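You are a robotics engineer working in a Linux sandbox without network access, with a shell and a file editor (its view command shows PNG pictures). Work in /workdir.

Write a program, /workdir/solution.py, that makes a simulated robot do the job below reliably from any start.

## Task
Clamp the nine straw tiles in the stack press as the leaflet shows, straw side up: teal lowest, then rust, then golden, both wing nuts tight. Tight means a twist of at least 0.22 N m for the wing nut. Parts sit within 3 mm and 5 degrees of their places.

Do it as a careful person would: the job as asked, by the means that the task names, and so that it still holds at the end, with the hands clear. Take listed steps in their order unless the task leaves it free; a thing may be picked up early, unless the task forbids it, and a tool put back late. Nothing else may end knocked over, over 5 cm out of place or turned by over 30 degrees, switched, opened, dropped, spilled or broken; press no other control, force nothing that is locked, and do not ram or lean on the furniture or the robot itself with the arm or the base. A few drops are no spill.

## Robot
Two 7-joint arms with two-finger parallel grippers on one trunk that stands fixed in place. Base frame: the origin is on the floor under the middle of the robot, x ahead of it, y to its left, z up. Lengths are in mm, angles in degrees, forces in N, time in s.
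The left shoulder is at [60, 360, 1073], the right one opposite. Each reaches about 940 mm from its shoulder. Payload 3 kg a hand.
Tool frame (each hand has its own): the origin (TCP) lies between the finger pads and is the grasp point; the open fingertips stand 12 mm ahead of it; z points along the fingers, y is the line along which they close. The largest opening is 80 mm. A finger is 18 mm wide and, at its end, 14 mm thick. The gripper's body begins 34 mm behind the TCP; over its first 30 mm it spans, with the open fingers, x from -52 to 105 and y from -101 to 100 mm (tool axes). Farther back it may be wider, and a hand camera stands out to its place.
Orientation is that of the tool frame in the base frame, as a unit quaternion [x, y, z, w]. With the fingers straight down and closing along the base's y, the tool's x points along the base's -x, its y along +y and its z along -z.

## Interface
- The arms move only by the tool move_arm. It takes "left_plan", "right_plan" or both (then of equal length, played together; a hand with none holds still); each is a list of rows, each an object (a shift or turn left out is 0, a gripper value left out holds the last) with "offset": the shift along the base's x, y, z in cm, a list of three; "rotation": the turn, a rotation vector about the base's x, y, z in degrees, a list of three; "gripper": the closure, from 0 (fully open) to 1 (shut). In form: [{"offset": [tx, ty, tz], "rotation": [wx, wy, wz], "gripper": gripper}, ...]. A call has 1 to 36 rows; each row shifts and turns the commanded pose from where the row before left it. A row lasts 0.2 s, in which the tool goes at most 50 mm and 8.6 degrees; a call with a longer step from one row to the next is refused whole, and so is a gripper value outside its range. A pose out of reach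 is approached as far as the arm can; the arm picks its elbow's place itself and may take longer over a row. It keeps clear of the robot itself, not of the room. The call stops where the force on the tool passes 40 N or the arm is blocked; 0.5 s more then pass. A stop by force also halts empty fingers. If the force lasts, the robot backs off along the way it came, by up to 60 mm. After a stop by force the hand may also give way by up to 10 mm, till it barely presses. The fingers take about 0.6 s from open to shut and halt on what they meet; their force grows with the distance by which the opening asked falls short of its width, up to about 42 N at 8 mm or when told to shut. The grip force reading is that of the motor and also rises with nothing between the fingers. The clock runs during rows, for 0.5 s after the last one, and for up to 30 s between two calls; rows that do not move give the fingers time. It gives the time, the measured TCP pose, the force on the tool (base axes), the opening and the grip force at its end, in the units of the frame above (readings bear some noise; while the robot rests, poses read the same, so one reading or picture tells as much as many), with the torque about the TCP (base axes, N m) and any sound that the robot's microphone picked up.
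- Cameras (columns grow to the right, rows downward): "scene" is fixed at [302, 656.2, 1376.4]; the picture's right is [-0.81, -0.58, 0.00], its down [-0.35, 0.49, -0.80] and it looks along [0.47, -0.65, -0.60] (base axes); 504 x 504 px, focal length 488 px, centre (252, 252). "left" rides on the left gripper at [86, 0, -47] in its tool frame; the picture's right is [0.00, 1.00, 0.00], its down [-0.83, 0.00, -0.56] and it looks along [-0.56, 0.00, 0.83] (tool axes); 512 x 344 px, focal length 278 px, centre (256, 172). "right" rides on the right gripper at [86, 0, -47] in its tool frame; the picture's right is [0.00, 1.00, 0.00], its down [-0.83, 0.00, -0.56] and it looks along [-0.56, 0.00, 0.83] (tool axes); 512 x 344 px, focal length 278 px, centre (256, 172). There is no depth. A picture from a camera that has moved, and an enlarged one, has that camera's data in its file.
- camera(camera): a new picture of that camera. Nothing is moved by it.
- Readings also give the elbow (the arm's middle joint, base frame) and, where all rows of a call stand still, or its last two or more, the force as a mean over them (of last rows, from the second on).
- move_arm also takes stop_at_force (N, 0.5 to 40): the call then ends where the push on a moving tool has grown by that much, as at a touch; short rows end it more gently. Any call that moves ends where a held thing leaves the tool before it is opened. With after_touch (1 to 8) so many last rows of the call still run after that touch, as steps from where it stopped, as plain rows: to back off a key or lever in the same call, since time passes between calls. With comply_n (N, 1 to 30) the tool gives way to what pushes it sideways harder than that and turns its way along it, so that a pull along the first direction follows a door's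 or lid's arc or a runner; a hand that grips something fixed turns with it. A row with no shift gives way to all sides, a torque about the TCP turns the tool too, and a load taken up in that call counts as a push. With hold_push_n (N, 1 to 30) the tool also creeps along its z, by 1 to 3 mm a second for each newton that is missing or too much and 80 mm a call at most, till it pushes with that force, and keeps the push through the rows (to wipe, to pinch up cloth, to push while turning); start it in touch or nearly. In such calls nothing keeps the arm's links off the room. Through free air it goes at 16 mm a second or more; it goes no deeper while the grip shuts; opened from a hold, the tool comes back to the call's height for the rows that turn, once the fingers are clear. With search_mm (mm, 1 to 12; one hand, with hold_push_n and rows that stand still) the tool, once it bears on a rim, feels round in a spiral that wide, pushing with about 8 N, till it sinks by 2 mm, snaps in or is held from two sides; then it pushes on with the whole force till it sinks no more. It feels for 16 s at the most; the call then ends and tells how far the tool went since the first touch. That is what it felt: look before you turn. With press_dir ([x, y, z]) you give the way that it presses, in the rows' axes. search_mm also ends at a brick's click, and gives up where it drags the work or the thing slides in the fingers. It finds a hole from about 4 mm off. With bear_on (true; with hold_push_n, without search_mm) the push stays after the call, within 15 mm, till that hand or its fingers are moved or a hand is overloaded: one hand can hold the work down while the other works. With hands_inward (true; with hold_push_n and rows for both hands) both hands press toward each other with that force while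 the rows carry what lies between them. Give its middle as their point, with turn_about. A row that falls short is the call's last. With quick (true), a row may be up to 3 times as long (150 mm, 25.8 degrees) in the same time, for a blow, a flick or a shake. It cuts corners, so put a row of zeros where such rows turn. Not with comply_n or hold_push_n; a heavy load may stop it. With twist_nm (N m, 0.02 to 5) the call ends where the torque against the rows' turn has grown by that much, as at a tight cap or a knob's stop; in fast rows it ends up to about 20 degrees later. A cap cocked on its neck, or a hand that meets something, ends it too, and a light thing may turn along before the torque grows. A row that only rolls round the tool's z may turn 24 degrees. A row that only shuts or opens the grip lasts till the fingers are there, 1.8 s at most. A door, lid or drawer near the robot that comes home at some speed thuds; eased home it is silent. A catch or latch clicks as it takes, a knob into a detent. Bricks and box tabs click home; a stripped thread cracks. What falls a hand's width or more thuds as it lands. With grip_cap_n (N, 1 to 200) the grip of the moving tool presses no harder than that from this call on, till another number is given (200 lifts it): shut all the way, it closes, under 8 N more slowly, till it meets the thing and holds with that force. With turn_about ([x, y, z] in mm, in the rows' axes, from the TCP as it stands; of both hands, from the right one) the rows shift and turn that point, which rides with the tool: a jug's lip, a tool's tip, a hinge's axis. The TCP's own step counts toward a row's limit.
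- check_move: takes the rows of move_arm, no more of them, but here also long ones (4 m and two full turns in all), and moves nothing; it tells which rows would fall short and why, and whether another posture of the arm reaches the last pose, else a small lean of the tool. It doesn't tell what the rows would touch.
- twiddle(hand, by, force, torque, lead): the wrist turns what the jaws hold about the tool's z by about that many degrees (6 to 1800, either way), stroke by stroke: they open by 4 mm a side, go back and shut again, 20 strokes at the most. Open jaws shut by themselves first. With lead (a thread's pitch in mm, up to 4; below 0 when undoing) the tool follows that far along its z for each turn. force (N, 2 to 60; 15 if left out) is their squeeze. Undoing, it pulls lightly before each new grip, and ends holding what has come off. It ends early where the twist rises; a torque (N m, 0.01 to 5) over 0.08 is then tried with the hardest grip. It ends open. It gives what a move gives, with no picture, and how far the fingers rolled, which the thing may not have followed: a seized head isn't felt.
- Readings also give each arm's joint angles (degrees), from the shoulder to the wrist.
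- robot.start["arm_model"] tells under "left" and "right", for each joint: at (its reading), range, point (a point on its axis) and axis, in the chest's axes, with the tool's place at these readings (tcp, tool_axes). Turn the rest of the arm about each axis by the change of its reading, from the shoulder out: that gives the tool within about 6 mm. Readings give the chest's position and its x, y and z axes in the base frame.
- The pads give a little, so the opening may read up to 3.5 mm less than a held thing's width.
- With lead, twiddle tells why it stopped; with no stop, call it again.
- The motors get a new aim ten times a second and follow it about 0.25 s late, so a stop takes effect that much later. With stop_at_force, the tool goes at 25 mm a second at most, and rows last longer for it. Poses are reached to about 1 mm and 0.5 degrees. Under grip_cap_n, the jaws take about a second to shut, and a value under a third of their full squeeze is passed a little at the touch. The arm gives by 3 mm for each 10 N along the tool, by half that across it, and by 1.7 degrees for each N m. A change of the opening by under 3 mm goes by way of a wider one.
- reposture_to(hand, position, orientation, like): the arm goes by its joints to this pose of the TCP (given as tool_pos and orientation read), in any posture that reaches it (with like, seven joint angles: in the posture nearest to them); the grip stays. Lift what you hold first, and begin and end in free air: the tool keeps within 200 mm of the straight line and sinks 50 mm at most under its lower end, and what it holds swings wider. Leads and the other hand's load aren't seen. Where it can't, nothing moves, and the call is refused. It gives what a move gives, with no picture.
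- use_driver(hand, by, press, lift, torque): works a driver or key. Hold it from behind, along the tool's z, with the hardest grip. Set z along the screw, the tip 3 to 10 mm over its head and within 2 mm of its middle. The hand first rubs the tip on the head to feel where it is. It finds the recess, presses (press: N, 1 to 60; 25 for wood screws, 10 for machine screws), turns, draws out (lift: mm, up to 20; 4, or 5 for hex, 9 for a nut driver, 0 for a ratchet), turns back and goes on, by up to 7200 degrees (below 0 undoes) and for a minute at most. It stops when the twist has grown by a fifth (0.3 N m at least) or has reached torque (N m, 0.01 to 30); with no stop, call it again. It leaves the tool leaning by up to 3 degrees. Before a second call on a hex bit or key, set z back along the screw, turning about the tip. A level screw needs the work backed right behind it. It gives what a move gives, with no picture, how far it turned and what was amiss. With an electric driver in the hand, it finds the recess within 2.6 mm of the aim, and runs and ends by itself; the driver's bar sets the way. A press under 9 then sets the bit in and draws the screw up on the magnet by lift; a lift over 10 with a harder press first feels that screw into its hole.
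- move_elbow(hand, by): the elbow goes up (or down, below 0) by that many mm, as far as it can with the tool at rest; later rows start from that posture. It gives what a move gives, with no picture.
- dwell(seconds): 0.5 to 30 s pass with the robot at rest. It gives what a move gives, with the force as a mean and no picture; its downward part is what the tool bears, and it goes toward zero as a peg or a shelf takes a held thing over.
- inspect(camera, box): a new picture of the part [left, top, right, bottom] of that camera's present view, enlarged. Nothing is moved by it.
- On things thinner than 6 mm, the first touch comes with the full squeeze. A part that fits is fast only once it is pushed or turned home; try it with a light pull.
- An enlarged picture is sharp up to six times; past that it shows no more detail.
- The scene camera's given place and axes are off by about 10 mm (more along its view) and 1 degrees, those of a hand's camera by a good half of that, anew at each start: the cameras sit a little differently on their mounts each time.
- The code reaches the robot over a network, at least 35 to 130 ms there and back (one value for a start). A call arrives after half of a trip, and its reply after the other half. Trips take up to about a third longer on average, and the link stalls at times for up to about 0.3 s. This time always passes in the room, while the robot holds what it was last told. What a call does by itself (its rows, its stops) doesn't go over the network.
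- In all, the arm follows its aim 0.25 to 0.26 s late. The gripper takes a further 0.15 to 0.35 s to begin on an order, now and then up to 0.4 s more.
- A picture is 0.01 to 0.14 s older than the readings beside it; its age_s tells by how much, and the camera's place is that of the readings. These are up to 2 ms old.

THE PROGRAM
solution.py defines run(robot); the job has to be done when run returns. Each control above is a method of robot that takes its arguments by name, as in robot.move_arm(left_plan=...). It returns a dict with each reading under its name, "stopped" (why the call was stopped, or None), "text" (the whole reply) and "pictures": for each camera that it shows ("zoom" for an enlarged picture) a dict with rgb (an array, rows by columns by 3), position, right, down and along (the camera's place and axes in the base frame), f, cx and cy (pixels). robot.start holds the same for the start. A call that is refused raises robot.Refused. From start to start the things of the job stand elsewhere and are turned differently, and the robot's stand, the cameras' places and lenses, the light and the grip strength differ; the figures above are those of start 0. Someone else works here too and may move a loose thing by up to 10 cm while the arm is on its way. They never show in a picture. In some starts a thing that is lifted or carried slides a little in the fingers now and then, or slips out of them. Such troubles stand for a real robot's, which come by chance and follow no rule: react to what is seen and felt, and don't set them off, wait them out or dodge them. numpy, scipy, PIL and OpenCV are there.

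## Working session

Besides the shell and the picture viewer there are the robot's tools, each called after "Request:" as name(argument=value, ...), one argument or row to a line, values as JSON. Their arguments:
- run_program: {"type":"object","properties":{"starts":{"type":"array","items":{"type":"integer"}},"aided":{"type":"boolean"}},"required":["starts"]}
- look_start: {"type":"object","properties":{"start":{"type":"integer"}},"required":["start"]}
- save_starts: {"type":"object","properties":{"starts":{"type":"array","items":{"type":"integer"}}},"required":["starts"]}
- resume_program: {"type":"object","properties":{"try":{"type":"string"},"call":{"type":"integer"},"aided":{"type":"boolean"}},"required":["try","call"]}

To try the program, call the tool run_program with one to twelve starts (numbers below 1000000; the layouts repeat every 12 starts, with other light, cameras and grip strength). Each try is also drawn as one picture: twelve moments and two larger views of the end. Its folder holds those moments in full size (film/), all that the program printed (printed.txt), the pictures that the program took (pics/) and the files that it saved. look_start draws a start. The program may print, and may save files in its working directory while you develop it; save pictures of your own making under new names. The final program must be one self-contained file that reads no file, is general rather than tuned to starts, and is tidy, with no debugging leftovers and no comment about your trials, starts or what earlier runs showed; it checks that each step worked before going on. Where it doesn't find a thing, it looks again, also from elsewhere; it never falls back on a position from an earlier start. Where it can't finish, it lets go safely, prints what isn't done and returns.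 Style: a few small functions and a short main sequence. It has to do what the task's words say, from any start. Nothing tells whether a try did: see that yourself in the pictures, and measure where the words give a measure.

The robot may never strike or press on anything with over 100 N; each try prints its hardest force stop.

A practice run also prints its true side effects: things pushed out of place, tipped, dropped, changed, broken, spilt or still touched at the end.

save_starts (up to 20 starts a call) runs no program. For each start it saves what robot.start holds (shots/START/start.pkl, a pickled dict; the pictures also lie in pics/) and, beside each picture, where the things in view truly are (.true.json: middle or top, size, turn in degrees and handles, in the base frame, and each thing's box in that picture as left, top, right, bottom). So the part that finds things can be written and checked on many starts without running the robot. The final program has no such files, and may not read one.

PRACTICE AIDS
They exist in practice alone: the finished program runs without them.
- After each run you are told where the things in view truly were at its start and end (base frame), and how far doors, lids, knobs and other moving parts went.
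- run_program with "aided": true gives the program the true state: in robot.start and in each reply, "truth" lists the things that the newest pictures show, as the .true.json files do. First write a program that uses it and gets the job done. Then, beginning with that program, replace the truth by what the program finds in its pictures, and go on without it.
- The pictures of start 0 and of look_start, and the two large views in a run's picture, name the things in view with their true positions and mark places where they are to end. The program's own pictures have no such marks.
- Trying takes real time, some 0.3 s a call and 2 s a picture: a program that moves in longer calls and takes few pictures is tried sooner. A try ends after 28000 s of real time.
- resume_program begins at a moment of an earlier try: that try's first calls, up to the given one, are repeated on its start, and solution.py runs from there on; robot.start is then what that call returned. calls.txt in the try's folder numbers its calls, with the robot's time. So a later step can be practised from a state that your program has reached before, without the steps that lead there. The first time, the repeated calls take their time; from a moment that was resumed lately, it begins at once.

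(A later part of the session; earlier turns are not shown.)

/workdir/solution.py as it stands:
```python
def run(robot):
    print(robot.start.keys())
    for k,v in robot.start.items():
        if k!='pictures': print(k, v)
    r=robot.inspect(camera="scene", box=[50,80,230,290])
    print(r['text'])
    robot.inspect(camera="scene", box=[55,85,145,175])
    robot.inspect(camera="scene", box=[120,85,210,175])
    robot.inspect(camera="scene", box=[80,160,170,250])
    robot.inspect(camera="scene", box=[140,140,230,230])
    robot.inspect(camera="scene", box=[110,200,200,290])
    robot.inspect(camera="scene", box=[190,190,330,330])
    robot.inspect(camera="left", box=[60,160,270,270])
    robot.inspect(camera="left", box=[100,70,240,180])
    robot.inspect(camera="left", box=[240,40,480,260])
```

View /workdir/runs/002_start0/pics/001_zoom.png

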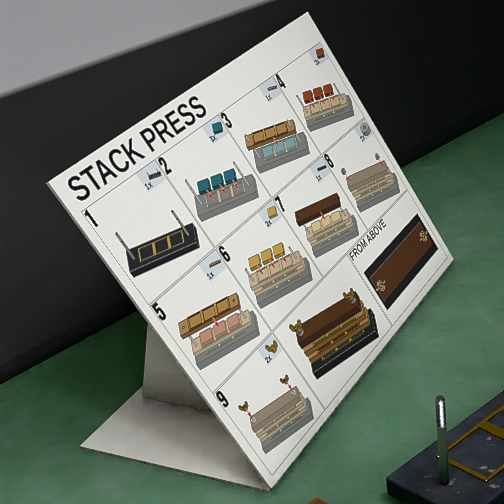

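View /workdir/runs/002_start0/pics/002_zoom.png

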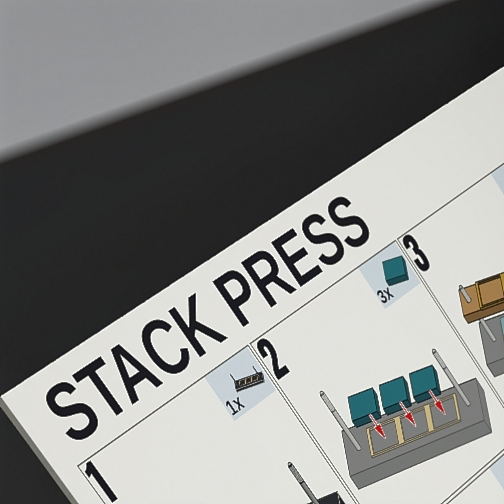

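View /workdir/runs/002_start0/pics/003_zoom.png

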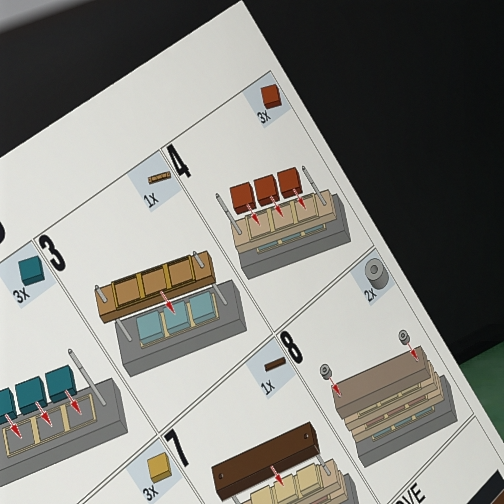

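View /workdir/runs/002_start0/pics/005_zoom.png

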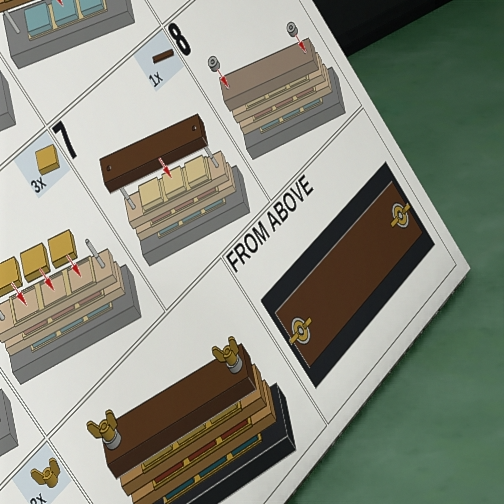

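View /workdir/runs/002_start0/pics/006_zoom.png

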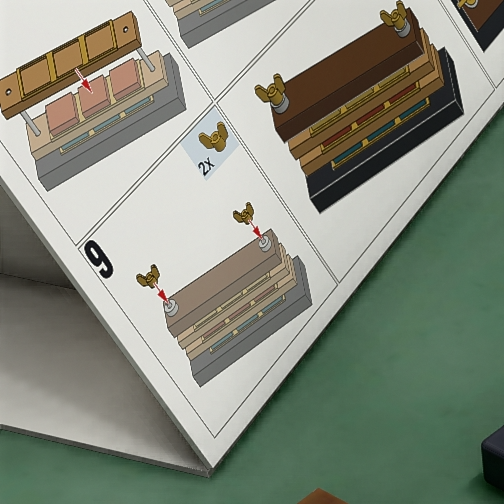

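View /workdir/runs/002_start0/pics/007_zoom.png

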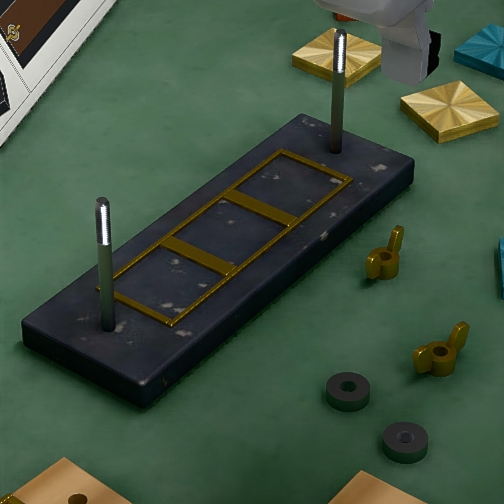

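View /workdir/runs/002_start0/pics/008_zoom.png

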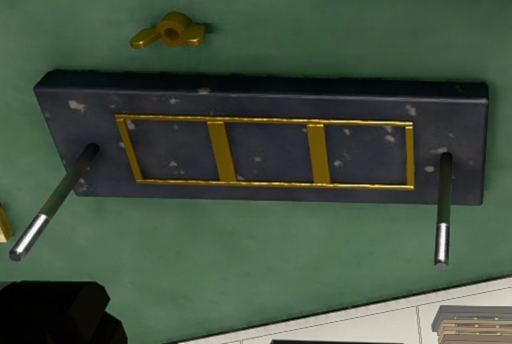

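View /workdir/runs/002_start0/pics/009_zoom.png

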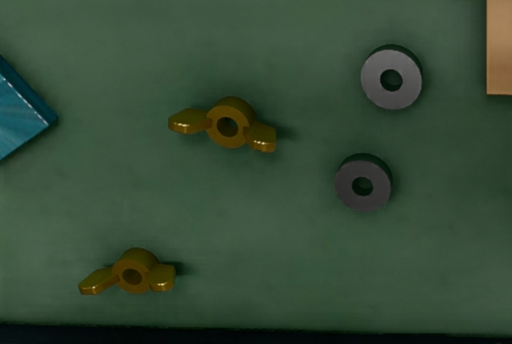

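View /workdir/runs/002_start0/pics/010_zoom.png

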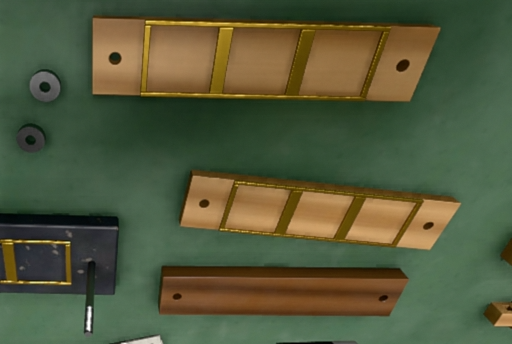

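View /workdir/runs/002_start0/film.png

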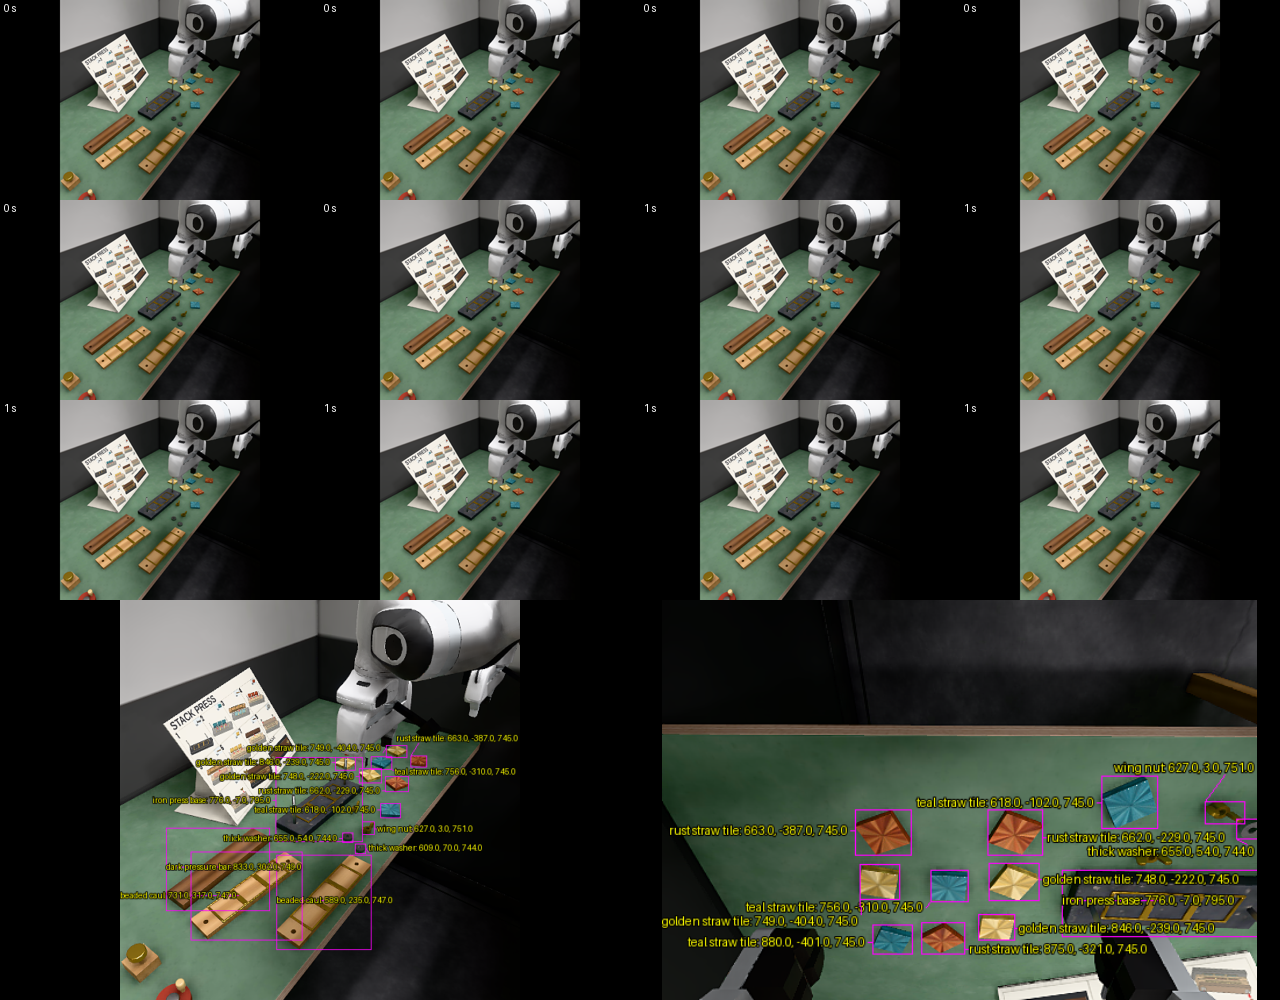

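```bash
cd /workdir; mkdir -p tmp; cat > tmp/mont.py <<'E'
import pickle, numpy as np, cv2, json
from PIL import Image
S=[pickle.load(open(f'shots/{i}/start.pkl','rb')) for i in range(12)]
for cam in ['scene','left','right']:
    ims=[s['pictures'][cam]['rgb'] for s in S]
    n=4 if cam=='scene' else 3
    rows=[np.hstack(ims[i:i+n]) for i in range(0,12,n)]
    Image.fromarray(np.vstack(rows)).save(f'tmp/all_{cam}.png')
for i,s in enumerate(S):
    print('---',i,s['left_tool_pos'],s['right_tool_pos'],s['chest position'],s['chest axes'][0], s['pictures']['scene']['position'],s['pictures']['scene']['along'],s['pictures']['scene']['f'],s['pictures']['left']['f'],s['pictures']['right']['f'])
    seen={}
    for cam in ['scene','left','right']:
        for t in json.load(open(f'shots/{i}/pics/000_{cam}.true.json'))['things']:
            seen[(t['name'],tuple(t['centre']))]=t
    for k in sorted(seen):
        t=seen[k]; print('   ',t['name'],t['centre'],t['size'],t['yaw'],t['tilt'],t['foot_top_z'])
E
python3 tmp/mont.py
```

```text
--- 0 [571.9, 113.8, 1042.1] [498.6, -295.2, 1007.1] [-0.1, 0.1, 1073.0] [1.0, -0.0004, 0.0] [ 302.   656.2 1376.4] [ 0.4654 -0.6535 -0.5969] 488.5 277.7 277.7
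    beaded caul [589.0, 235.0, 747.0] [254.0, 56.0, 14.0] -92.0 0 [740.0, 754.0]
    beaded caul [731.0, 317.0, 747.0] [254.0, 56.0, 14.0] -97.0 0 [740.0, 754.0]
    dark pressure bar [833.0, 302.0, 749.0] [254.0, 56.0, 18.0] -91.0 0 [740.0, 758.0]
    golden straw tile [748.0, -222.0, 745.0] [48.0, 48.0, 10.0] -117.0 0 [740.0, 750.0]
    golden straw tile [749.0, -404.0, 745.0] [48.0, 48.0, 10.0] -103.0 0 [740.0, 750.0]
    golden straw tile [846.0, -239.0, 745.0] [48.0, 48.0, 10.0] -94.0 0 [740.0, 750.0]
    iron press base [776.0, -7.0, 795.0] [270.0, 90.0, 109.0] -92.0 0 [740.0, 849.0]
    rust straw tile [662.0, -229.0, 745.0] [48.0, 48.0, 10.0] -114.0 0 [740.0, 750.0]
    rust straw tile [663.0, -387.0, 745.0] [48.0, 48.0, 10.0] -67.0 0 [740.0, 750.0]
    rust straw tile [875.0, -321.0, 745.0] [48.0, 48.0, 10.0] -51.0 0 [740.0, 750.0]
    teal straw tile [618.0, -102.0, 745.0] [48.0, 48.0, 10.0] -59.0 0 [740.0, 750.0]
    teal straw tile [756.0, -310.0, 745.0] [48.0, 48.0, 10.0] -94.0 0 [740.0, 750.0]
    teal straw tile [880.0, -401.0, 745.0] [48.0, 48.0, 10.0] -113.0 0 [740.0, 750.0]
    thick washer [609.0, 70.0, 744.0] [24.0, 24.0, 8.0] -81.0 0 [740.0, 748.0]
    thick washer [655.0, 54.0, 744.0] [24.0, 24.0, 8.0] -91.0 0 [740.0, 748.0]
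    wing nut [627.0, 3.0, 751.0] [42.0, 18.0, 22.0] -104.0 0 [740.0, 762.0]
--- 1 [643.5, 251.9, 1054.0] [579.5, -357.7, 1054.9] [-0.0, -0.1, 1073.1] [1.0, -0.0004, 0.0] [ 407.3 -163.1 1795.1] [ 0.3857  0.0997 -0.9172] 473.0 277.7 277.7
    beaded caul [651.0, 263.0, 747.0] [254.0, 56.0, 14.0] -86.0 0 [740.0, 754.0]
    beaded caul [747.0, 291.0, 747.0] [254.0, 56.0, 14.0] -83.0 0 [740.0, 754.0]
    dark pressure bar [895.0, 284.0, 749.0] [254.0, 56.0, 18.0] -76.0 0 [740.0, 758.0]
    golden straw tile [634.0, -317.0, 745.0] [48.0, 48.0, 10.0] -112.0 0 [740.0, 750.0]
    golden straw tile [755.0, -401.0, 745.0] [48.0, 48.0, 10.0] -93.0 0 [740.0, 750.0]
    golden straw tile [791.0, -204.0, 745.0] [48.0, 48.0, 10.0] -78.0 0 [740.0, 750.0]
    iron press base [773.0, -3.0, 795.0] [270.0, 90.0, 109.0] -83.0 0 [740.0, 849.0]
    rust straw tile [654.0, -428.0, 745.0] [48.0, 48.0, 10.0] -87.0 0 [740.0, 750.0]
    rust straw tile [712.0, -196.0, 745.0] [48.0, 48.0, 10.0] -94.0 0 [740.0, 750.0]
    rust straw tile [835.0, -324.0, 745.0] [48.0, 48.0, 10.0] -87.0 0 [740.0, 750.0]
    teal straw tile [618.0, -214.0, 745.0] [48.0, 48.0, 10.0] -95.0 0 [740.0, 750.0]
    teal straw tile [761.0, -302.0, 745.0] [48.0, 48.0, 10.0] -77.0 0 [740.0, 750.0]
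    teal straw tile [900.0, -414.0, 745.0] [48.0, 48.0, 10.0] -87.0 0 [740.0, 750.0]
    thick washer [593.0, 58.0, 744.0] [24.0, 24.0, 8.0] -97.0 0 [740.0, 748.0]
    thick washer [676.0, -45.0, 744.0] [24.0, 24.0, 8.0] -84.0 0 [740.0, 748.0]
    wing nut [629.0, -16.0, 751.0] [42.0, 18.0, 22.0] -79.0 0 [740.0, 762.0]
--- 2 [549.8, 184.4, 999.4] [601.5, -336.8, 1030.5] [0.0, -0.0, 1073.0] [1.0, 0.0, 0.0] [ 163.9  983.8 1536.4] [ 0.4674 -0.7012 -0.5384] 692.4 277.7 277.7
    beaded caul [619.0, 319.0, 747.0] [254.0, 56.0, 14.0] -92.0 0 [740.0, 754.0]
    beaded caul [727.0, 310.0, 747.0] [254.0, 56.0, 14.0] -100.0 0 [740.0, 754.0]
    dark pressure bar [837.0, 332.0, 749.0] [254.0, 56.0, 18.0] -96.0 0 [740.0, 758.0]
    golden straw tile [608.0, -267.0, 745.0] [48.0, 48.0, 10.0] -125.0 0 [740.0, 750.0]
    golden straw tile [856.0, -211.0, 745.0] [48.0, 48.0, 10.0] -98.0 0 [740.0, 750.0]
    golden straw tile [859.0, -424.0, 745.0] [48.0, 48.0, 10.0] -96.0 0 [740.0, 750.0]
    iron press base [770.0, -12.0, 795.0] [270.0, 90.0, 109.0] -98.0 0 [740.0, 849.0]
    rust straw tile [594.0, -359.0, 745.0] [48.0, 48.0, 10.0] -104.0 0 [740.0, 750.0]
    rust straw tile [741.0, -203.0, 745.0] [48.0, 48.0, 10.0] -85.0 0 [740.0, 750.0]
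    rust straw tile [823.0, -316.0, 745.0] [48.0, 48.0, 10.0] -121.0 0 [740.0, 750.0]
    teal straw tile [649.0, -173.0, 745.0] [48.0, 48.0, 10.0] -117.0 0 [740.0, 750.0]
    teal straw tile [747.0, -290.0, 745.0] [48.0, 48.0, 10.0] -95.0 0 [740.0, 750.0]
    teal straw tile [929.0, -351.0, 745.0] [48.0, 48.0, 10.0] -104.0 0 [740.0, 750.0]
    thick washer [642.0, 142.0, 744.0] [24.0, 24.0, 8.0] -123.0 0 [740.0, 748.0]
    thick washer [677.0, 83.0, 744.0] [24.0, 24.0, 8.0] -100.0 0 [740.0, 748.0]
    wing nut [631.0, -11.0, 751.0] [42.0, 18.0, 22.0] -108.0 0 [740.0, 762.0]
--- 3 [544.3, 145.0, 1078.2] [579.0, -259.7, 983.9] [0.1, 0.0, 1072.8] [1.0, -0.0004, 0.0] [ 125.8  862.2 1628.5] [ 0.4894 -0.6101 -0.6231] 682.2 277.7 277.7
    beaded caul [625.0, 301.0, 747.0] [254.0, 56.0, 14.0] -74.0 0 [740.0, 754.0]
    beaded caul [736.0, 273.0, 747.0] [254.0, 56.0, 14.0] -92.0 0 [740.0, 754.0]
    dark pressure bar [866.0, 321.0, 749.0] [254.0, 56.0, 18.0] -96.0 0 [740.0, 758.0]
    golden straw tile [663.0, -315.0, 745.0] [48.0, 48.0, 10.0] -88.0 0 [740.0, 750.0]
    golden straw tile [741.0, -434.0, 745.0] [48.0, 48.0, 10.0] -70.0 0 [740.0, 750.0]
    golden straw tile [834.0, -225.0, 745.0] [48.0, 48.0, 10.0] -96.0 0 [740.0, 750.0]
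    iron press base [778.0, -40.0, 795.0] [270.0, 90.0, 109.0] -100.0 0 [740.0, 849.0]
    rust straw tile [593.0, -389.0, 745.0] [48.0, 48.0, 10.0] -74.0 0 [740.0, 750.0]
    rust straw tile [737.0, -231.0, 745.0] [48.0, 48.0, 10.0] -115.0 0 [740.0, 750.0]
    rust straw tile [883.0, -299.0, 745.0] [48.0, 48.0, 10.0] -64.0 0 [740.0, 750.0]
    teal straw tile [624.0, -233.0, 745.0] [48.0, 48.0, 10.0] -78.0 0 [740.0, 750.0]
    teal straw tile [735.0, -310.0, 745.0] [48.0, 48.0, 10.0] -87.0 0 [740.0, 750.0]
    teal straw tile [884.0, -395.0, 745.0] [48.0, 48.0, 10.0] -102.0 0 [740.0, 750.0]
    thick washer [615.0, 115.0, 744.0] [24.0, 24.0, 8.0] -91.0 0 [740.0, 748.0]
    thick washer [629.0, 67.0, 744.0] [24.0, 24.0, 8.0] -89.0 0 [740.0, 748.0]
    wing nut [665.0, -23.0, 751.0] [42.0, 18.0, 22.0] -75.0 0 [740.0, 762.0]
--- 4 [648.7, 199.3, 1033.1] [580.8, -260.4, 1080.5] [0.1, -0.1, 1073.0] [1.0, -0.0004, 0.0] [ 515.  1046.6 1640. ] [ 0.2354 -0.7452 -0.6239] 688.8 277.7 277.7
    beaded caul [639.0, 323.0, 747.0] [254.0, 56.0, 14.0] -83.0 0 [740.0, 754.0]
    beaded caul [783.0, 298.0, 747.0] [254.0, 56.0, 14.0] -116.0 0 [740.0, 754.0]
    dark pressure bar [939.0, 297.0, 749.0] [254.0, 56.0, 18.0] -76.0 0 [740.0, 758.0]
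    golden straw tile [681.0, -256.0, 745.0] [48.0, 48.0, 10.0] -98.0 0 [740.0, 750.0]
    golden straw tile [762.0, -413.0, 745.0] [48.0, 48.0, 10.0] -92.0 0 [740.0, 750.0]
    golden straw tile [869.0, -217.0, 745.0] [48.0, 48.0, 10.0] -107.0 0 [740.0, 750.0]
    iron press base [794.0, -28.0, 795.0] [270.0, 90.0, 109.0] -73.0 0 [740.0, 849.0]
    rust straw tile [589.0, -288.0, 745.0] [48.0, 48.0, 10.0] -83.0 0 [740.0, 750.0]
    rust straw tile [757.0, -224.0, 745.0] [48.0, 48.0, 10.0] -75.0 0 [740.0, 750.0]
    rust straw tile [817.0, -314.0, 745.0] [48.0, 48.0, 10.0] -67.0 0 [740.0, 750.0]
    teal straw tile [614.0, -174.0, 745.0] [48.0, 48.0, 10.0] -111.0 0 [740.0, 750.0]
    teal straw tile [738.0, -324.0, 745.0] [48.0, 48.0, 10.0] -86.0 0 [740.0, 750.0]
    teal straw tile [832.0, -387.0, 745.0] [48.0, 48.0, 10.0] -99.0 0 [740.0, 750.0]
    thick washer [619.0, 0.0, 744.0] [24.0, 24.0, 8.0] -124.0 0 [740.0, 748.0]
    thick washer [659.0, 89.0, 744.0] [24.0, 24.0, 8.0] -80.0 0 [740.0, 748.0]
    wing nut [679.0, -40.0, 751.0] [42.0, 18.0, 22.0] -81.0 0 [740.0, 762.0]
--- 5 [614.1, 167.4, 1048.2] [558.6, -340.4, 1013.9] [-0.0, -0.1, 1073.1] [1.0, -0.0004, 0.0] [ 522.7  752.4 1387.6] [ 0.2665 -0.7367 -0.6215] 491.7 277.7 277.7
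    beaded caul [658.0, 316.0, 747.0] [254.0, 56.0, 14.0] -82.0 0 [740.0, 754.0]
    beaded caul [755.0, 270.0, 747.0] [254.0, 56.0, 14.0] -93.0 0 [740.0, 754.0]
    dark pressure bar [839.0, 290.0, 749.0] [254.0, 56.0, 18.0] -91.0 0 [740.0, 758.0]
    golden straw tile [646.0, -310.0, 745.0] [48.0, 48.0, 10.0] -107.0 0 [740.0, 750.0]
    golden straw tile [759.0, -437.0, 745.0] [48.0, 48.0, 10.0] -86.0 0 [740.0, 750.0]
    golden straw tile [809.0, -202.0, 745.0] [48.0, 48.0, 10.0] -100.0 0 [740.0, 750.0]
    iron press base [781.0, -14.0, 795.0] [270.0, 90.0, 109.0] -98.0 0 [740.0, 849.0]
    rust straw tile [679.0, -401.0, 745.0] [48.0, 48.0, 10.0] -66.0 0 [740.0, 750.0]
    rust straw tile [734.0, -214.0, 745.0] [48.0, 48.0, 10.0] -92.0 0 [740.0, 750.0]
    rust straw tile [841.0, -352.0, 745.0] [48.0, 48.0, 10.0] -98.0 0 [740.0, 750.0]
    teal straw tile [597.0, -134.0, 745.0] [48.0, 48.0, 10.0] -89.0 0 [740.0, 750.0]
    teal straw tile [767.0, -322.0, 745.0] [48.0, 48.0, 10.0] -85.0 0 [740.0, 750.0]
    teal straw tile [941.0, -378.0, 745.0] [48.0, 48.0, 10.0] -100.0 0 [740.0, 750.0]
    thick washer [627.0, 68.0, 744.0] [24.0, 24.0, 8.0] -118.0 0 [740.0, 748.0]
    thick washer [643.0, 126.0, 744.0] [24.0, 24.0, 8.0] -57.0 0 [740.0, 748.0]
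    wing nut [676.0, -14.0, 751.0] [42.0, 18.0, 22.0] -97.0 0 [740.0, 762.0]
--- 6 [610.6, 193.4, 992.7] [522.7, -228.0, 1054.0] [0.0, 0.1, 1073.1] [1.0, 0.0, 0.0] [ 164.1  742.9 1132.8] [ 0.6513 -0.6956 -0.3032] 475.2 277.7 277.7
    beaded caul [652.0, 267.0, 747.0] [254.0, 56.0, 14.0] -83.0 0 [740.0, 754.0]
    beaded caul [762.0, 279.0, 747.0] [254.0, 56.0, 14.0] -85.0 0 [740.0, 754.0]
    dark pressure bar [879.0, 322.0, 749.0] [254.0, 56.0, 18.0] -88.0 0 [740.0, 758.0]
    golden straw tile [652.0, -303.0, 745.0] [48.0, 48.0, 10.0] -105.0 0 [740.0, 750.0]
    golden straw tile [753.0, -431.0, 745.0] [48.0, 48.0, 10.0] -57.0 0 [740.0, 750.0]
    golden straw tile [828.0, -227.0, 745.0] [48.0, 48.0, 10.0] -74.0 0 [740.0, 750.0]
    iron press base [773.0, -26.0, 795.0] [270.0, 90.0, 109.0] -78.0 0 [740.0, 849.0]
    rust straw tile [654.0, -389.0, 745.0] [48.0, 48.0, 10.0] -87.0 0 [740.0, 750.0]
    rust straw tile [743.0, -227.0, 745.0] [48.0, 48.0, 10.0] -73.0 0 [740.0, 750.0]
    rust straw tile [870.0, -322.0, 745.0] [48.0, 48.0, 10.0] -100.0 0 [740.0, 750.0]
    teal straw tile [625.0, -189.0, 745.0] [48.0, 48.0, 10.0] -109.0 0 [740.0, 750.0]
    teal straw tile [757.0, -309.0, 745.0] [48.0, 48.0, 10.0] -105.0 0 [740.0, 750.0]
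    teal straw tile [840.0, -424.0, 745.0] [48.0, 48.0, 10.0] -99.0 0 [740.0, 750.0]
    thick washer [668.0, 107.0, 744.0] [24.0, 24.0, 8.0] -88.0 0 [740.0, 748.0]
    thick washer [670.0, 19.0, 744.0] [24.0, 24.0, 8.0] -71.0 0 [740.0, 748.0]
    wing nut [622.0, -2.0, 751.0] [42.0, 18.0, 22.0] -70.0 0 [740.0, 762.0]
--- 7 [596.5, 220.5, 989.9] [473.1, -256.3, 1040.4] [-0.1, 0.1, 1073.0] [1.0, -0.0004, 0.0] [ 704.5  847.2 1369.9] [ 0.1231 -0.7954 -0.5935] 515.5 277.7 277.7
    beaded caul [651.0, 301.0, 747.0] [254.0, 56.0, 14.0] -84.0 0 [740.0, 754.0]
    beaded caul [744.0, 343.0, 747.0] [254.0, 56.0, 14.0] -92.0 0 [740.0, 754.0]
    dark pressure bar [909.0, 298.0, 749.0] [254.0, 56.0, 18.0] -75.0 0 [740.0, 758.0]
    golden straw tile [593.0, -218.0, 745.0] [48.0, 48.0, 10.0] -94.0 0 [740.0, 750.0]
    golden straw tile [737.0, -390.0, 745.0] [48.0, 48.0, 10.0] -89.0 0 [740.0, 750.0]
    golden straw tile [826.0, -251.0, 745.0] [48.0, 48.0, 10.0] -87.0 0 [740.0, 750.0]
    iron press base [754.0, -15.0, 795.0] [270.0, 90.0, 109.0] -95.0 0 [740.0, 849.0]
    rust straw tile [666.0, -392.0, 745.0] [48.0, 48.0, 10.0] -69.0 0 [740.0, 750.0]
    rust straw tile [746.0, -204.0, 745.0] [48.0, 48.0, 10.0] -79.0 0 [740.0, 750.0]
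    rust straw tile [829.0, -348.0, 745.0] [48.0, 48.0, 10.0] -108.0 0 [740.0, 750.0]
    teal straw tile [673.0, -217.0, 745.0] [48.0, 48.0, 10.0] -82.0 0 [740.0, 750.0]
    teal straw tile [752.0, -296.0, 745.0] [48.0, 48.0, 10.0] -98.0 0 [740.0, 750.0]
    teal straw tile [925.0, -363.0, 745.0] [48.0, 48.0, 10.0] -113.0 0 [740.0, 750.0]
    thick washer [604.0, 67.0, 744.0] [24.0, 24.0, 8.0] -100.0 0 [740.0, 748.0]
    thick washer [652.0, 26.0, 744.0] [24.0, 24.0, 8.0] -84.0 0 [740.0, 748.0]
    wing nut [638.0, -40.0, 751.0] [42.0, 18.0, 22.0] -99.0 0 [740.0, 762.0]
--- 8 [622.2, 192.1, 1083.8] [605.6, -274.1, 1083.3] [-0.1, 0.1, 1073.0] [1.0, -0.0004, 0.0] [ 410.9  743.2 1379.9] [ 0.3592 -0.7042 -0.6125] 528.7 277.7 277.7
    beaded caul [615.0, 319.0, 747.0] [254.0, 56.0, 14.0] -82.0 0 [740.0, 754.0]
    beaded caul [722.0, 335.0, 747.0] [254.0, 56.0, 14.0] -95.0 0 [740.0, 754.0]
    dark pressure bar [843.0, 263.0, 749.0] [254.0, 56.0, 18.0] -90.0 0 [740.0, 758.0]
    golden straw tile [621.0, -326.0, 745.0] [48.0, 48.0, 10.0] -76.0 0 [740.0, 750.0]
    golden straw tile [795.0, -427.0, 745.0] [48.0, 48.0, 10.0] -56.0 0 [740.0, 750.0]
    golden straw tile [831.0, -228.0, 745.0] [48.0, 48.0, 10.0] -76.0 0 [740.0, 750.0]
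    iron press base [776.0, -37.0, 795.0] [270.0, 90.0, 109.0] -101.0 0 [740.0, 849.0]
    rust straw tile [587.0, -401.0, 745.0] [48.0, 48.0, 10.0] -93.0 0 [740.0, 750.0]
    rust straw tile [752.0, -220.0, 745.0] [48.0, 48.0, 10.0] -93.0 0 [740.0, 750.0]
    rust straw tile [909.0, -232.0, 745.0] [48.0, 48.0, 10.0] -68.0 0 [740.0, 750.0]
    teal straw tile [610.0, -206.0, 745.0] [48.0, 48.0, 10.0] -92.0 0 [740.0, 750.0]
    teal straw tile [738.0, -313.0, 745.0] [48.0, 48.0, 10.0] -90.0 0 [740.0, 750.0]
    teal straw tile [927.0, -352.0, 745.0] [48.0, 48.0, 10.0] -47.0 0 [740.0, 750.0]
    thick washer [650.0, -63.0, 744.0] [24.0, 24.0, 8.0] -106.0 0 [740.0, 748.0]
    thick washer [690.0, 144.0, 744.0] [24.0, 24.0, 8.0] -64.0 0 [740.0, 748.0]
    wing nut [620.0, 24.0, 751.0] [42.0, 18.0, 22.0] -106.0 0 [740.0, 762.0]
--- 9 [616.3, 149.6, 1046.4] [584.7, -354.7, 1088.7] [0.1, 0.0, 1073.1] [1.0, -0.0004, 0.0] [ 664.7  810.9 1393.5] [ 0.1093 -0.7793 -0.6171] 523.6 277.7 277.7
    beaded caul [674.0, 269.0, 747.0] [254.0, 56.0, 14.0] -91.0 0 [740.0, 754.0]
    beaded caul [752.0, 320.0, 747.0] [254.0, 56.0, 14.0] -90.0 0 [740.0, 754.0]
    dark pressure bar [856.0, 325.0, 749.0] [254.0, 56.0, 18.0] -102.0 0 [740.0, 758.0]
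    golden straw tile [677.0, -311.0, 745.0] [48.0, 48.0, 10.0] -90.0 0 [740.0, 750.0]
    golden straw tile [798.0, -428.0, 745.0] [48.0, 48.0, 10.0] -59.0 0 [740.0, 750.0]
    golden straw tile [890.0, -186.0, 745.0] [48.0, 48.0, 10.0] -118.0 0 [740.0, 750.0]
    iron press base [776.0, -17.0, 795.0] [270.0, 90.0, 109.0] -97.0 0 [740.0, 849.0]
    rust straw tile [617.0, -406.0, 745.0] [48.0, 48.0, 10.0] -125.0 0 [740.0, 750.0]
    rust straw tile [732.0, -215.0, 745.0] [48.0, 48.0, 10.0] -115.0 0 [740.0, 750.0]
    rust straw tile [834.0, -321.0, 745.0] [48.0, 48.0, 10.0] -90.0 0 [740.0, 750.0]
    teal straw tile [611.0, -186.0, 745.0] [48.0, 48.0, 10.0] -70.0 0 [740.0, 750.0]
    teal straw tile [762.0, -311.0, 745.0] [48.0, 48.0, 10.0] -93.0 0 [740.0, 750.0]
    teal straw tile [909.0, -321.0, 745.0] [48.0, 48.0, 10.0] -63.0 0 [740.0, 750.0]
    thick washer [601.0, 42.0, 744.0] [24.0, 24.0, 8.0] -58.0 0 [740.0, 748.0]
    thick washer [657.0, 81.0, 744.0] [24.0, 24.0, 8.0] -116.0 0 [740.0, 748.0]
    wing nut [649.0, -28.0, 751.0] [42.0, 18.0, 22.0] -110.0 0 [740.0, 762.0]
--- 10 [510.3, 171.5, 1018.6] [590.5, -278.5, 983.3] [0.0, -0.0, 1073.0] [1.0, 0.0, 0.0] [ 341.9  711.  1904.6] [ 0.3279 -0.513  -0.7933] 656.8 277.7 277.7
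    beaded caul [601.0, 269.0, 747.0] [254.0, 56.0, 14.0] -94.0 0 [740.0, 754.0]
    beaded caul [719.0, 312.0, 747.0] [254.0, 56.0, 14.0] -98.0 0 [740.0, 754.0]
    dark pressure bar [835.0, 318.0, 749.0] [254.0, 56.0, 18.0] -91.0 0 [740.0, 758.0]
    golden straw tile [595.0, -223.0, 745.0] [48.0, 48.0, 10.0] -97.0 0 [740.0, 750.0]
    golden straw tile [722.0, -384.0, 745.0] [48.0, 48.0, 10.0] -64.0 0 [740.0, 750.0]
    golden straw tile [851.0, -196.0, 745.0] [48.0, 48.0, 10.0] -91.0 0 [740.0, 750.0]
    iron press base [769.0, 15.0, 795.0] [270.0, 90.0, 109.0] -87.0 0 [740.0, 849.0]
    rust straw tile [633.0, -387.0, 745.0] [48.0, 48.0, 10.0] -100.0 0 [740.0, 750.0]
    rust straw tile [737.0, -173.0, 745.0] [48.0, 48.0, 10.0] -86.0 0 [740.0, 750.0]
    rust straw tile [833.0, -301.0, 745.0] [48.0, 48.0, 10.0] -87.0 0 [740.0, 750.0]
    teal straw tile [665.0, -165.0, 745.0] [48.0, 48.0, 10.0] -93.0 0 [740.0, 750.0]
    teal straw tile [768.0, -310.0, 745.0] [48.0, 48.0, 10.0] -92.0 0 [740.0, 750.0]
    teal straw tile [908.0, -370.0, 745.0] [48.0, 48.0, 10.0] -122.0 0 [740.0, 750.0]
    thick washer [632.0, 33.0, 744.0] [24.0, 24.0, 8.0] -93.0 0 [740.0, 748.0]
    thick washer [662.0, 95.0, 744.0] [24.0, 24.0, 8.0] -117.0 0 [740.0, 748.0]
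    wing nut [654.0, -50.0, 751.0] [42.0, 18.0, 22.0] -89.0 0 [740.0, 762.0]
--- 11 [531.2, 148.0, 1092.4] [526.1, -250.4, 1064.1] [-0.0, -0.0, 1073.0] [1.0, -0.0004, 0.0] [ 354.3  930.6 1746.1] [ 0.3172 -0.6457 -0.6946] 692.4 277.7 277.7
    beaded caul [609.0, 313.0, 747.0] [254.0, 56.0, 14.0] -88.0 0 [740.0, 754.0]
    beaded caul [740.0, 327.0, 747.0] [254.0, 56.0, 14.0] -83.0 0 [740.0, 754.0]
    dark pressure bar [831.0, 345.0, 749.0] [254.0, 56.0, 18.0] -88.0 0 [740.0, 758.0]
    golden straw tile [624.0, -335.0, 745.0] [48.0, 48.0, 10.0] -85.0 0 [740.0, 750.0]
    golden straw tile [834.0, -228.0, 745.0] [48.0, 48.0, 10.0] -105.0 0 [740.0, 750.0]
    golden straw tile [838.0, -427.0, 745.0] [48.0, 48.0, 10.0] -69.0 0 [740.0, 750.0]
    iron press base [769.0, 4.0, 795.0] [270.0, 90.0, 109.0] -82.0 0 [740.0, 849.0]
    rust straw tile [644.0, -420.0, 745.0] [48.0, 48.0, 10.0] -76.0 0 [740.0, 750.0]
    rust straw tile [750.0, -239.0, 745.0] [48.0, 48.0, 10.0] -63.0 0 [740.0, 750.0]
    rust straw tile [923.0, -199.0, 745.0] [48.0, 48.0, 10.0] -54.0 0 [740.0, 750.0]
    teal straw tile [665.0, -232.0, 745.0] [48.0, 48.0, 10.0] -115.0 0 [740.0, 750.0]
    teal straw tile [761.0, -324.0, 745.0] [48.0, 48.0, 10.0] -89.0 0 [740.0, 750.0]
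    teal straw tile [910.0, -281.0, 745.0] [48.0, 48.0, 10.0] -83.0 0 [740.0, 750.0]
    thick washer [631.0, -52.0, 744.0] [24.0, 24.0, 8.0] -98.0 0 [740.0, 748.0]
    thick washer [670.0, 122.0, 744.0] [24.0, 24.0, 8.0] -71.0 0 [740.0, 748.0]
    wing nut [621.0, 2.0, 751.0] [42.0, 18.0, 22.0] -91.0 0 [740.0, 762.0]
```

View /workdir/tmp/all_scene.png

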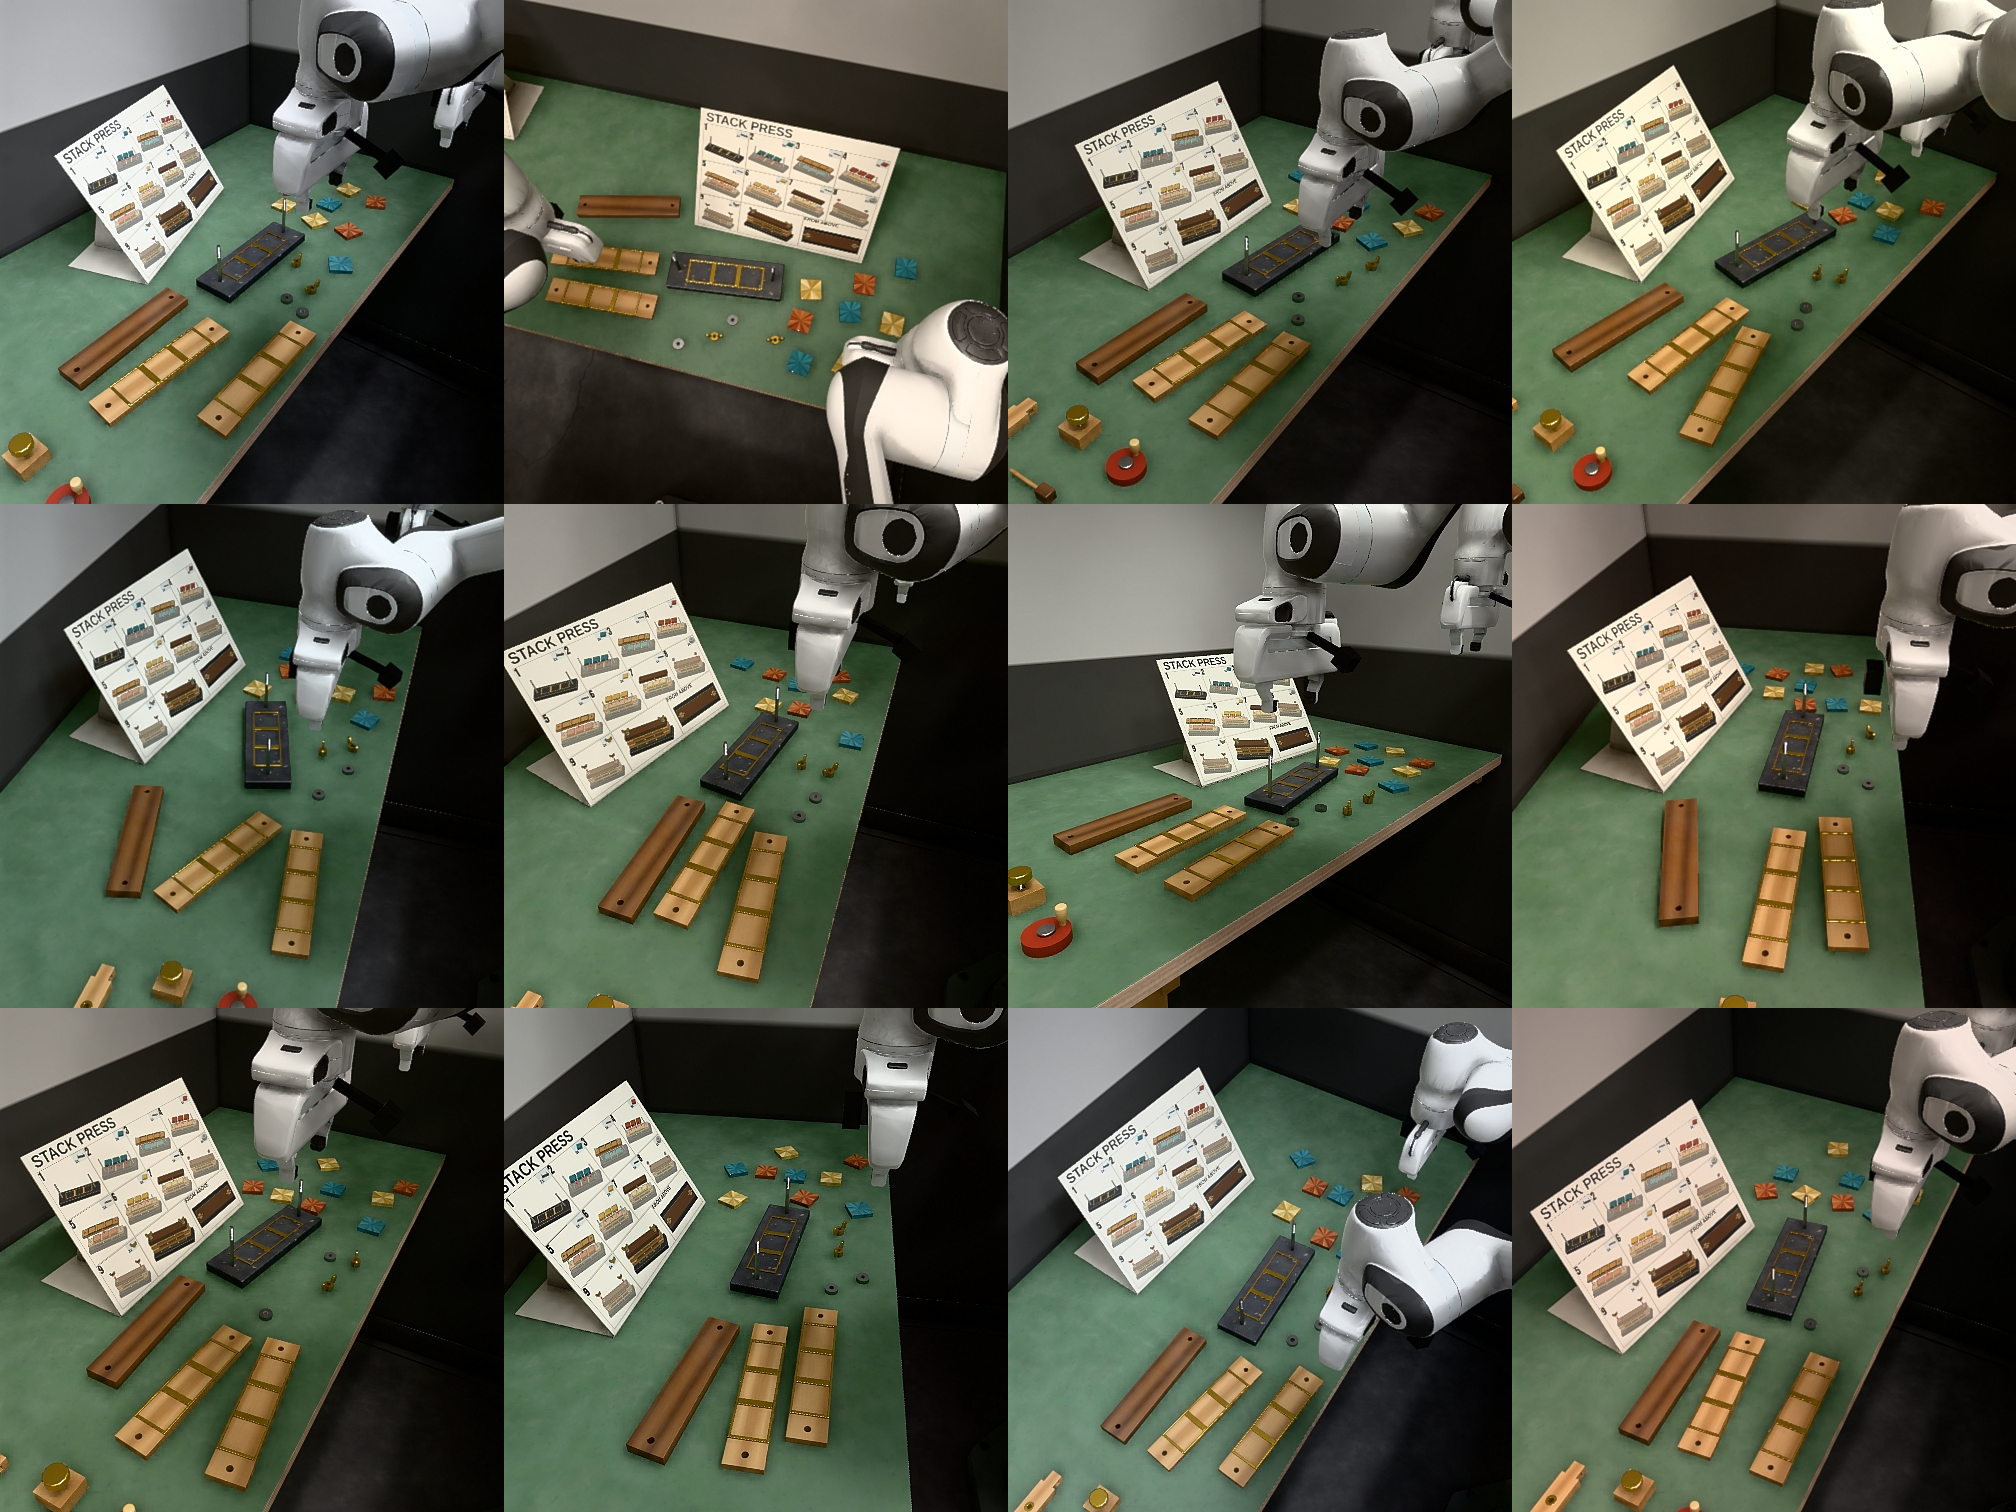

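```bash
cd /workdir; mkdir -p dev; cat > dev/exp_lib.py <<'E'
import numpy as np, pickle, time, os
from scipy.spatial.transform import Rotation as Rot
DOWN=Rot.from_quat([0,1,0,0])
def ori(yaw=0,pitch=0,roll=0):
    # pitch>0: hand leans away from the camera side
    return Rot.from_euler('z',yaw,degrees=True)*DOWN*Rot.from_euler('YX',[pitch,roll],degrees=True)
LOG=[]
class Arm:
    def __init__(s,robot,h):
        s.robot=robot; s.h=h; s.r=robot.start
        s.p=np.array(s.r[h+'_tool_pos']); s.R=Rot.from_quat(s.r[h+'_orientation'])
    def rows(s,p,R,step=40,astep=8,grip=None):
        d=np.array(p,float)-s.p; w=(R*s.R.inv()).as_rotvec(degrees=True)
        n=int(max(1,np.ceil(np.linalg.norm(d)/step),np.ceil(np.linalg.norm(w)/astep)))
        row={'offset':list(d/n/10),'rotation':list(w/n)}
        if grip is not None: row['gripper']=grip
        return [row]*n
    def go(s,p,R=None,step=40,astep=8,grip=None,still=2,tag='',**kw):
        R=s.R if R is None else R
        rows=s.rows(p,R,step,astep,grip)+[{}]*still
        t=time.time()
        r=s.robot.move_arm(**{s.h+'_plan':rows},**kw)
        s.r=r
        mp=np.array(r[s.h+'_tool_pos']); mR=Rot.from_quat(r[s.h+'_orientation'])
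        print(tag,s.h,'to',np.round(p,1),'err',np.round(mp-p,1),np.round((mR*R.inv()).as_rotvec(degrees=True),2),'q',r[s.h+'_joint angles'],'F',r[s.h+'_ft_force'],'w',r[s.h+'_width'],r['stopped'],'t',r['clock'],list(r['pictures']))
        if r['stopped'] or np.linalg.norm(mp-p)>5: s.p,s.R=mp,mR
        else: s.p,s.R=np.array(p,float),R
        LOG.append((tag,s.h,r))
        return r
def dump(name='log.pkl'):
    pickle.dump([(a,b,dict(c)) for a,b,c in LOG],open(name,'wb'))
E
cat > dev/e1.py <<'E'
def run(robot):
    L=Arm(robot,'left'); R=Arm(robot,'right')
    print(os.getcwd(), os.listdir('.'), os.path.exists('/workdir/dev'))
    r=L.go([560,300,1000],ori(0),tag='park')
    print(r['text'])
    R.go([700,-60,960],ori(0),tag='c0')
    R.go([720,-40,930],ori(0,15),tag='c1')
    R.go([730,-60,930],ori(45,10),tag='c2')
    R.go([740,-80,920],ori(90,0),tag='c3')
    R.go([720,-60,920],ori(0,25),tag='c4')
    R.go([730,-40,930],ori(-45,20),tag='c5')
    R.go([740,-40,920],ori(-80,25),tag='c6')
    R.go([640,-20,860],ori(0,20),tag='c7')
    R.go([650,-20,860],ori(0,0,15),tag='c8')
    R.go([650,-20,860],ori(0,0,-15),tag='c9')
    r=robot.camera(camera='right'); print(r['text'], r.keys())
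    R.go([650,-20,900],ori(0,0,0),tag='c10')
    R.go([700,-300,900],ori(0,0,0),tag='c11')
    r=robot.check_move(right_plan=[{'offset':[5,0,-5]}]*5); print(r)
    dump()
E
cat dev/exp_lib.py dev/e1.py > solution.py
```

```text
(no output)
```

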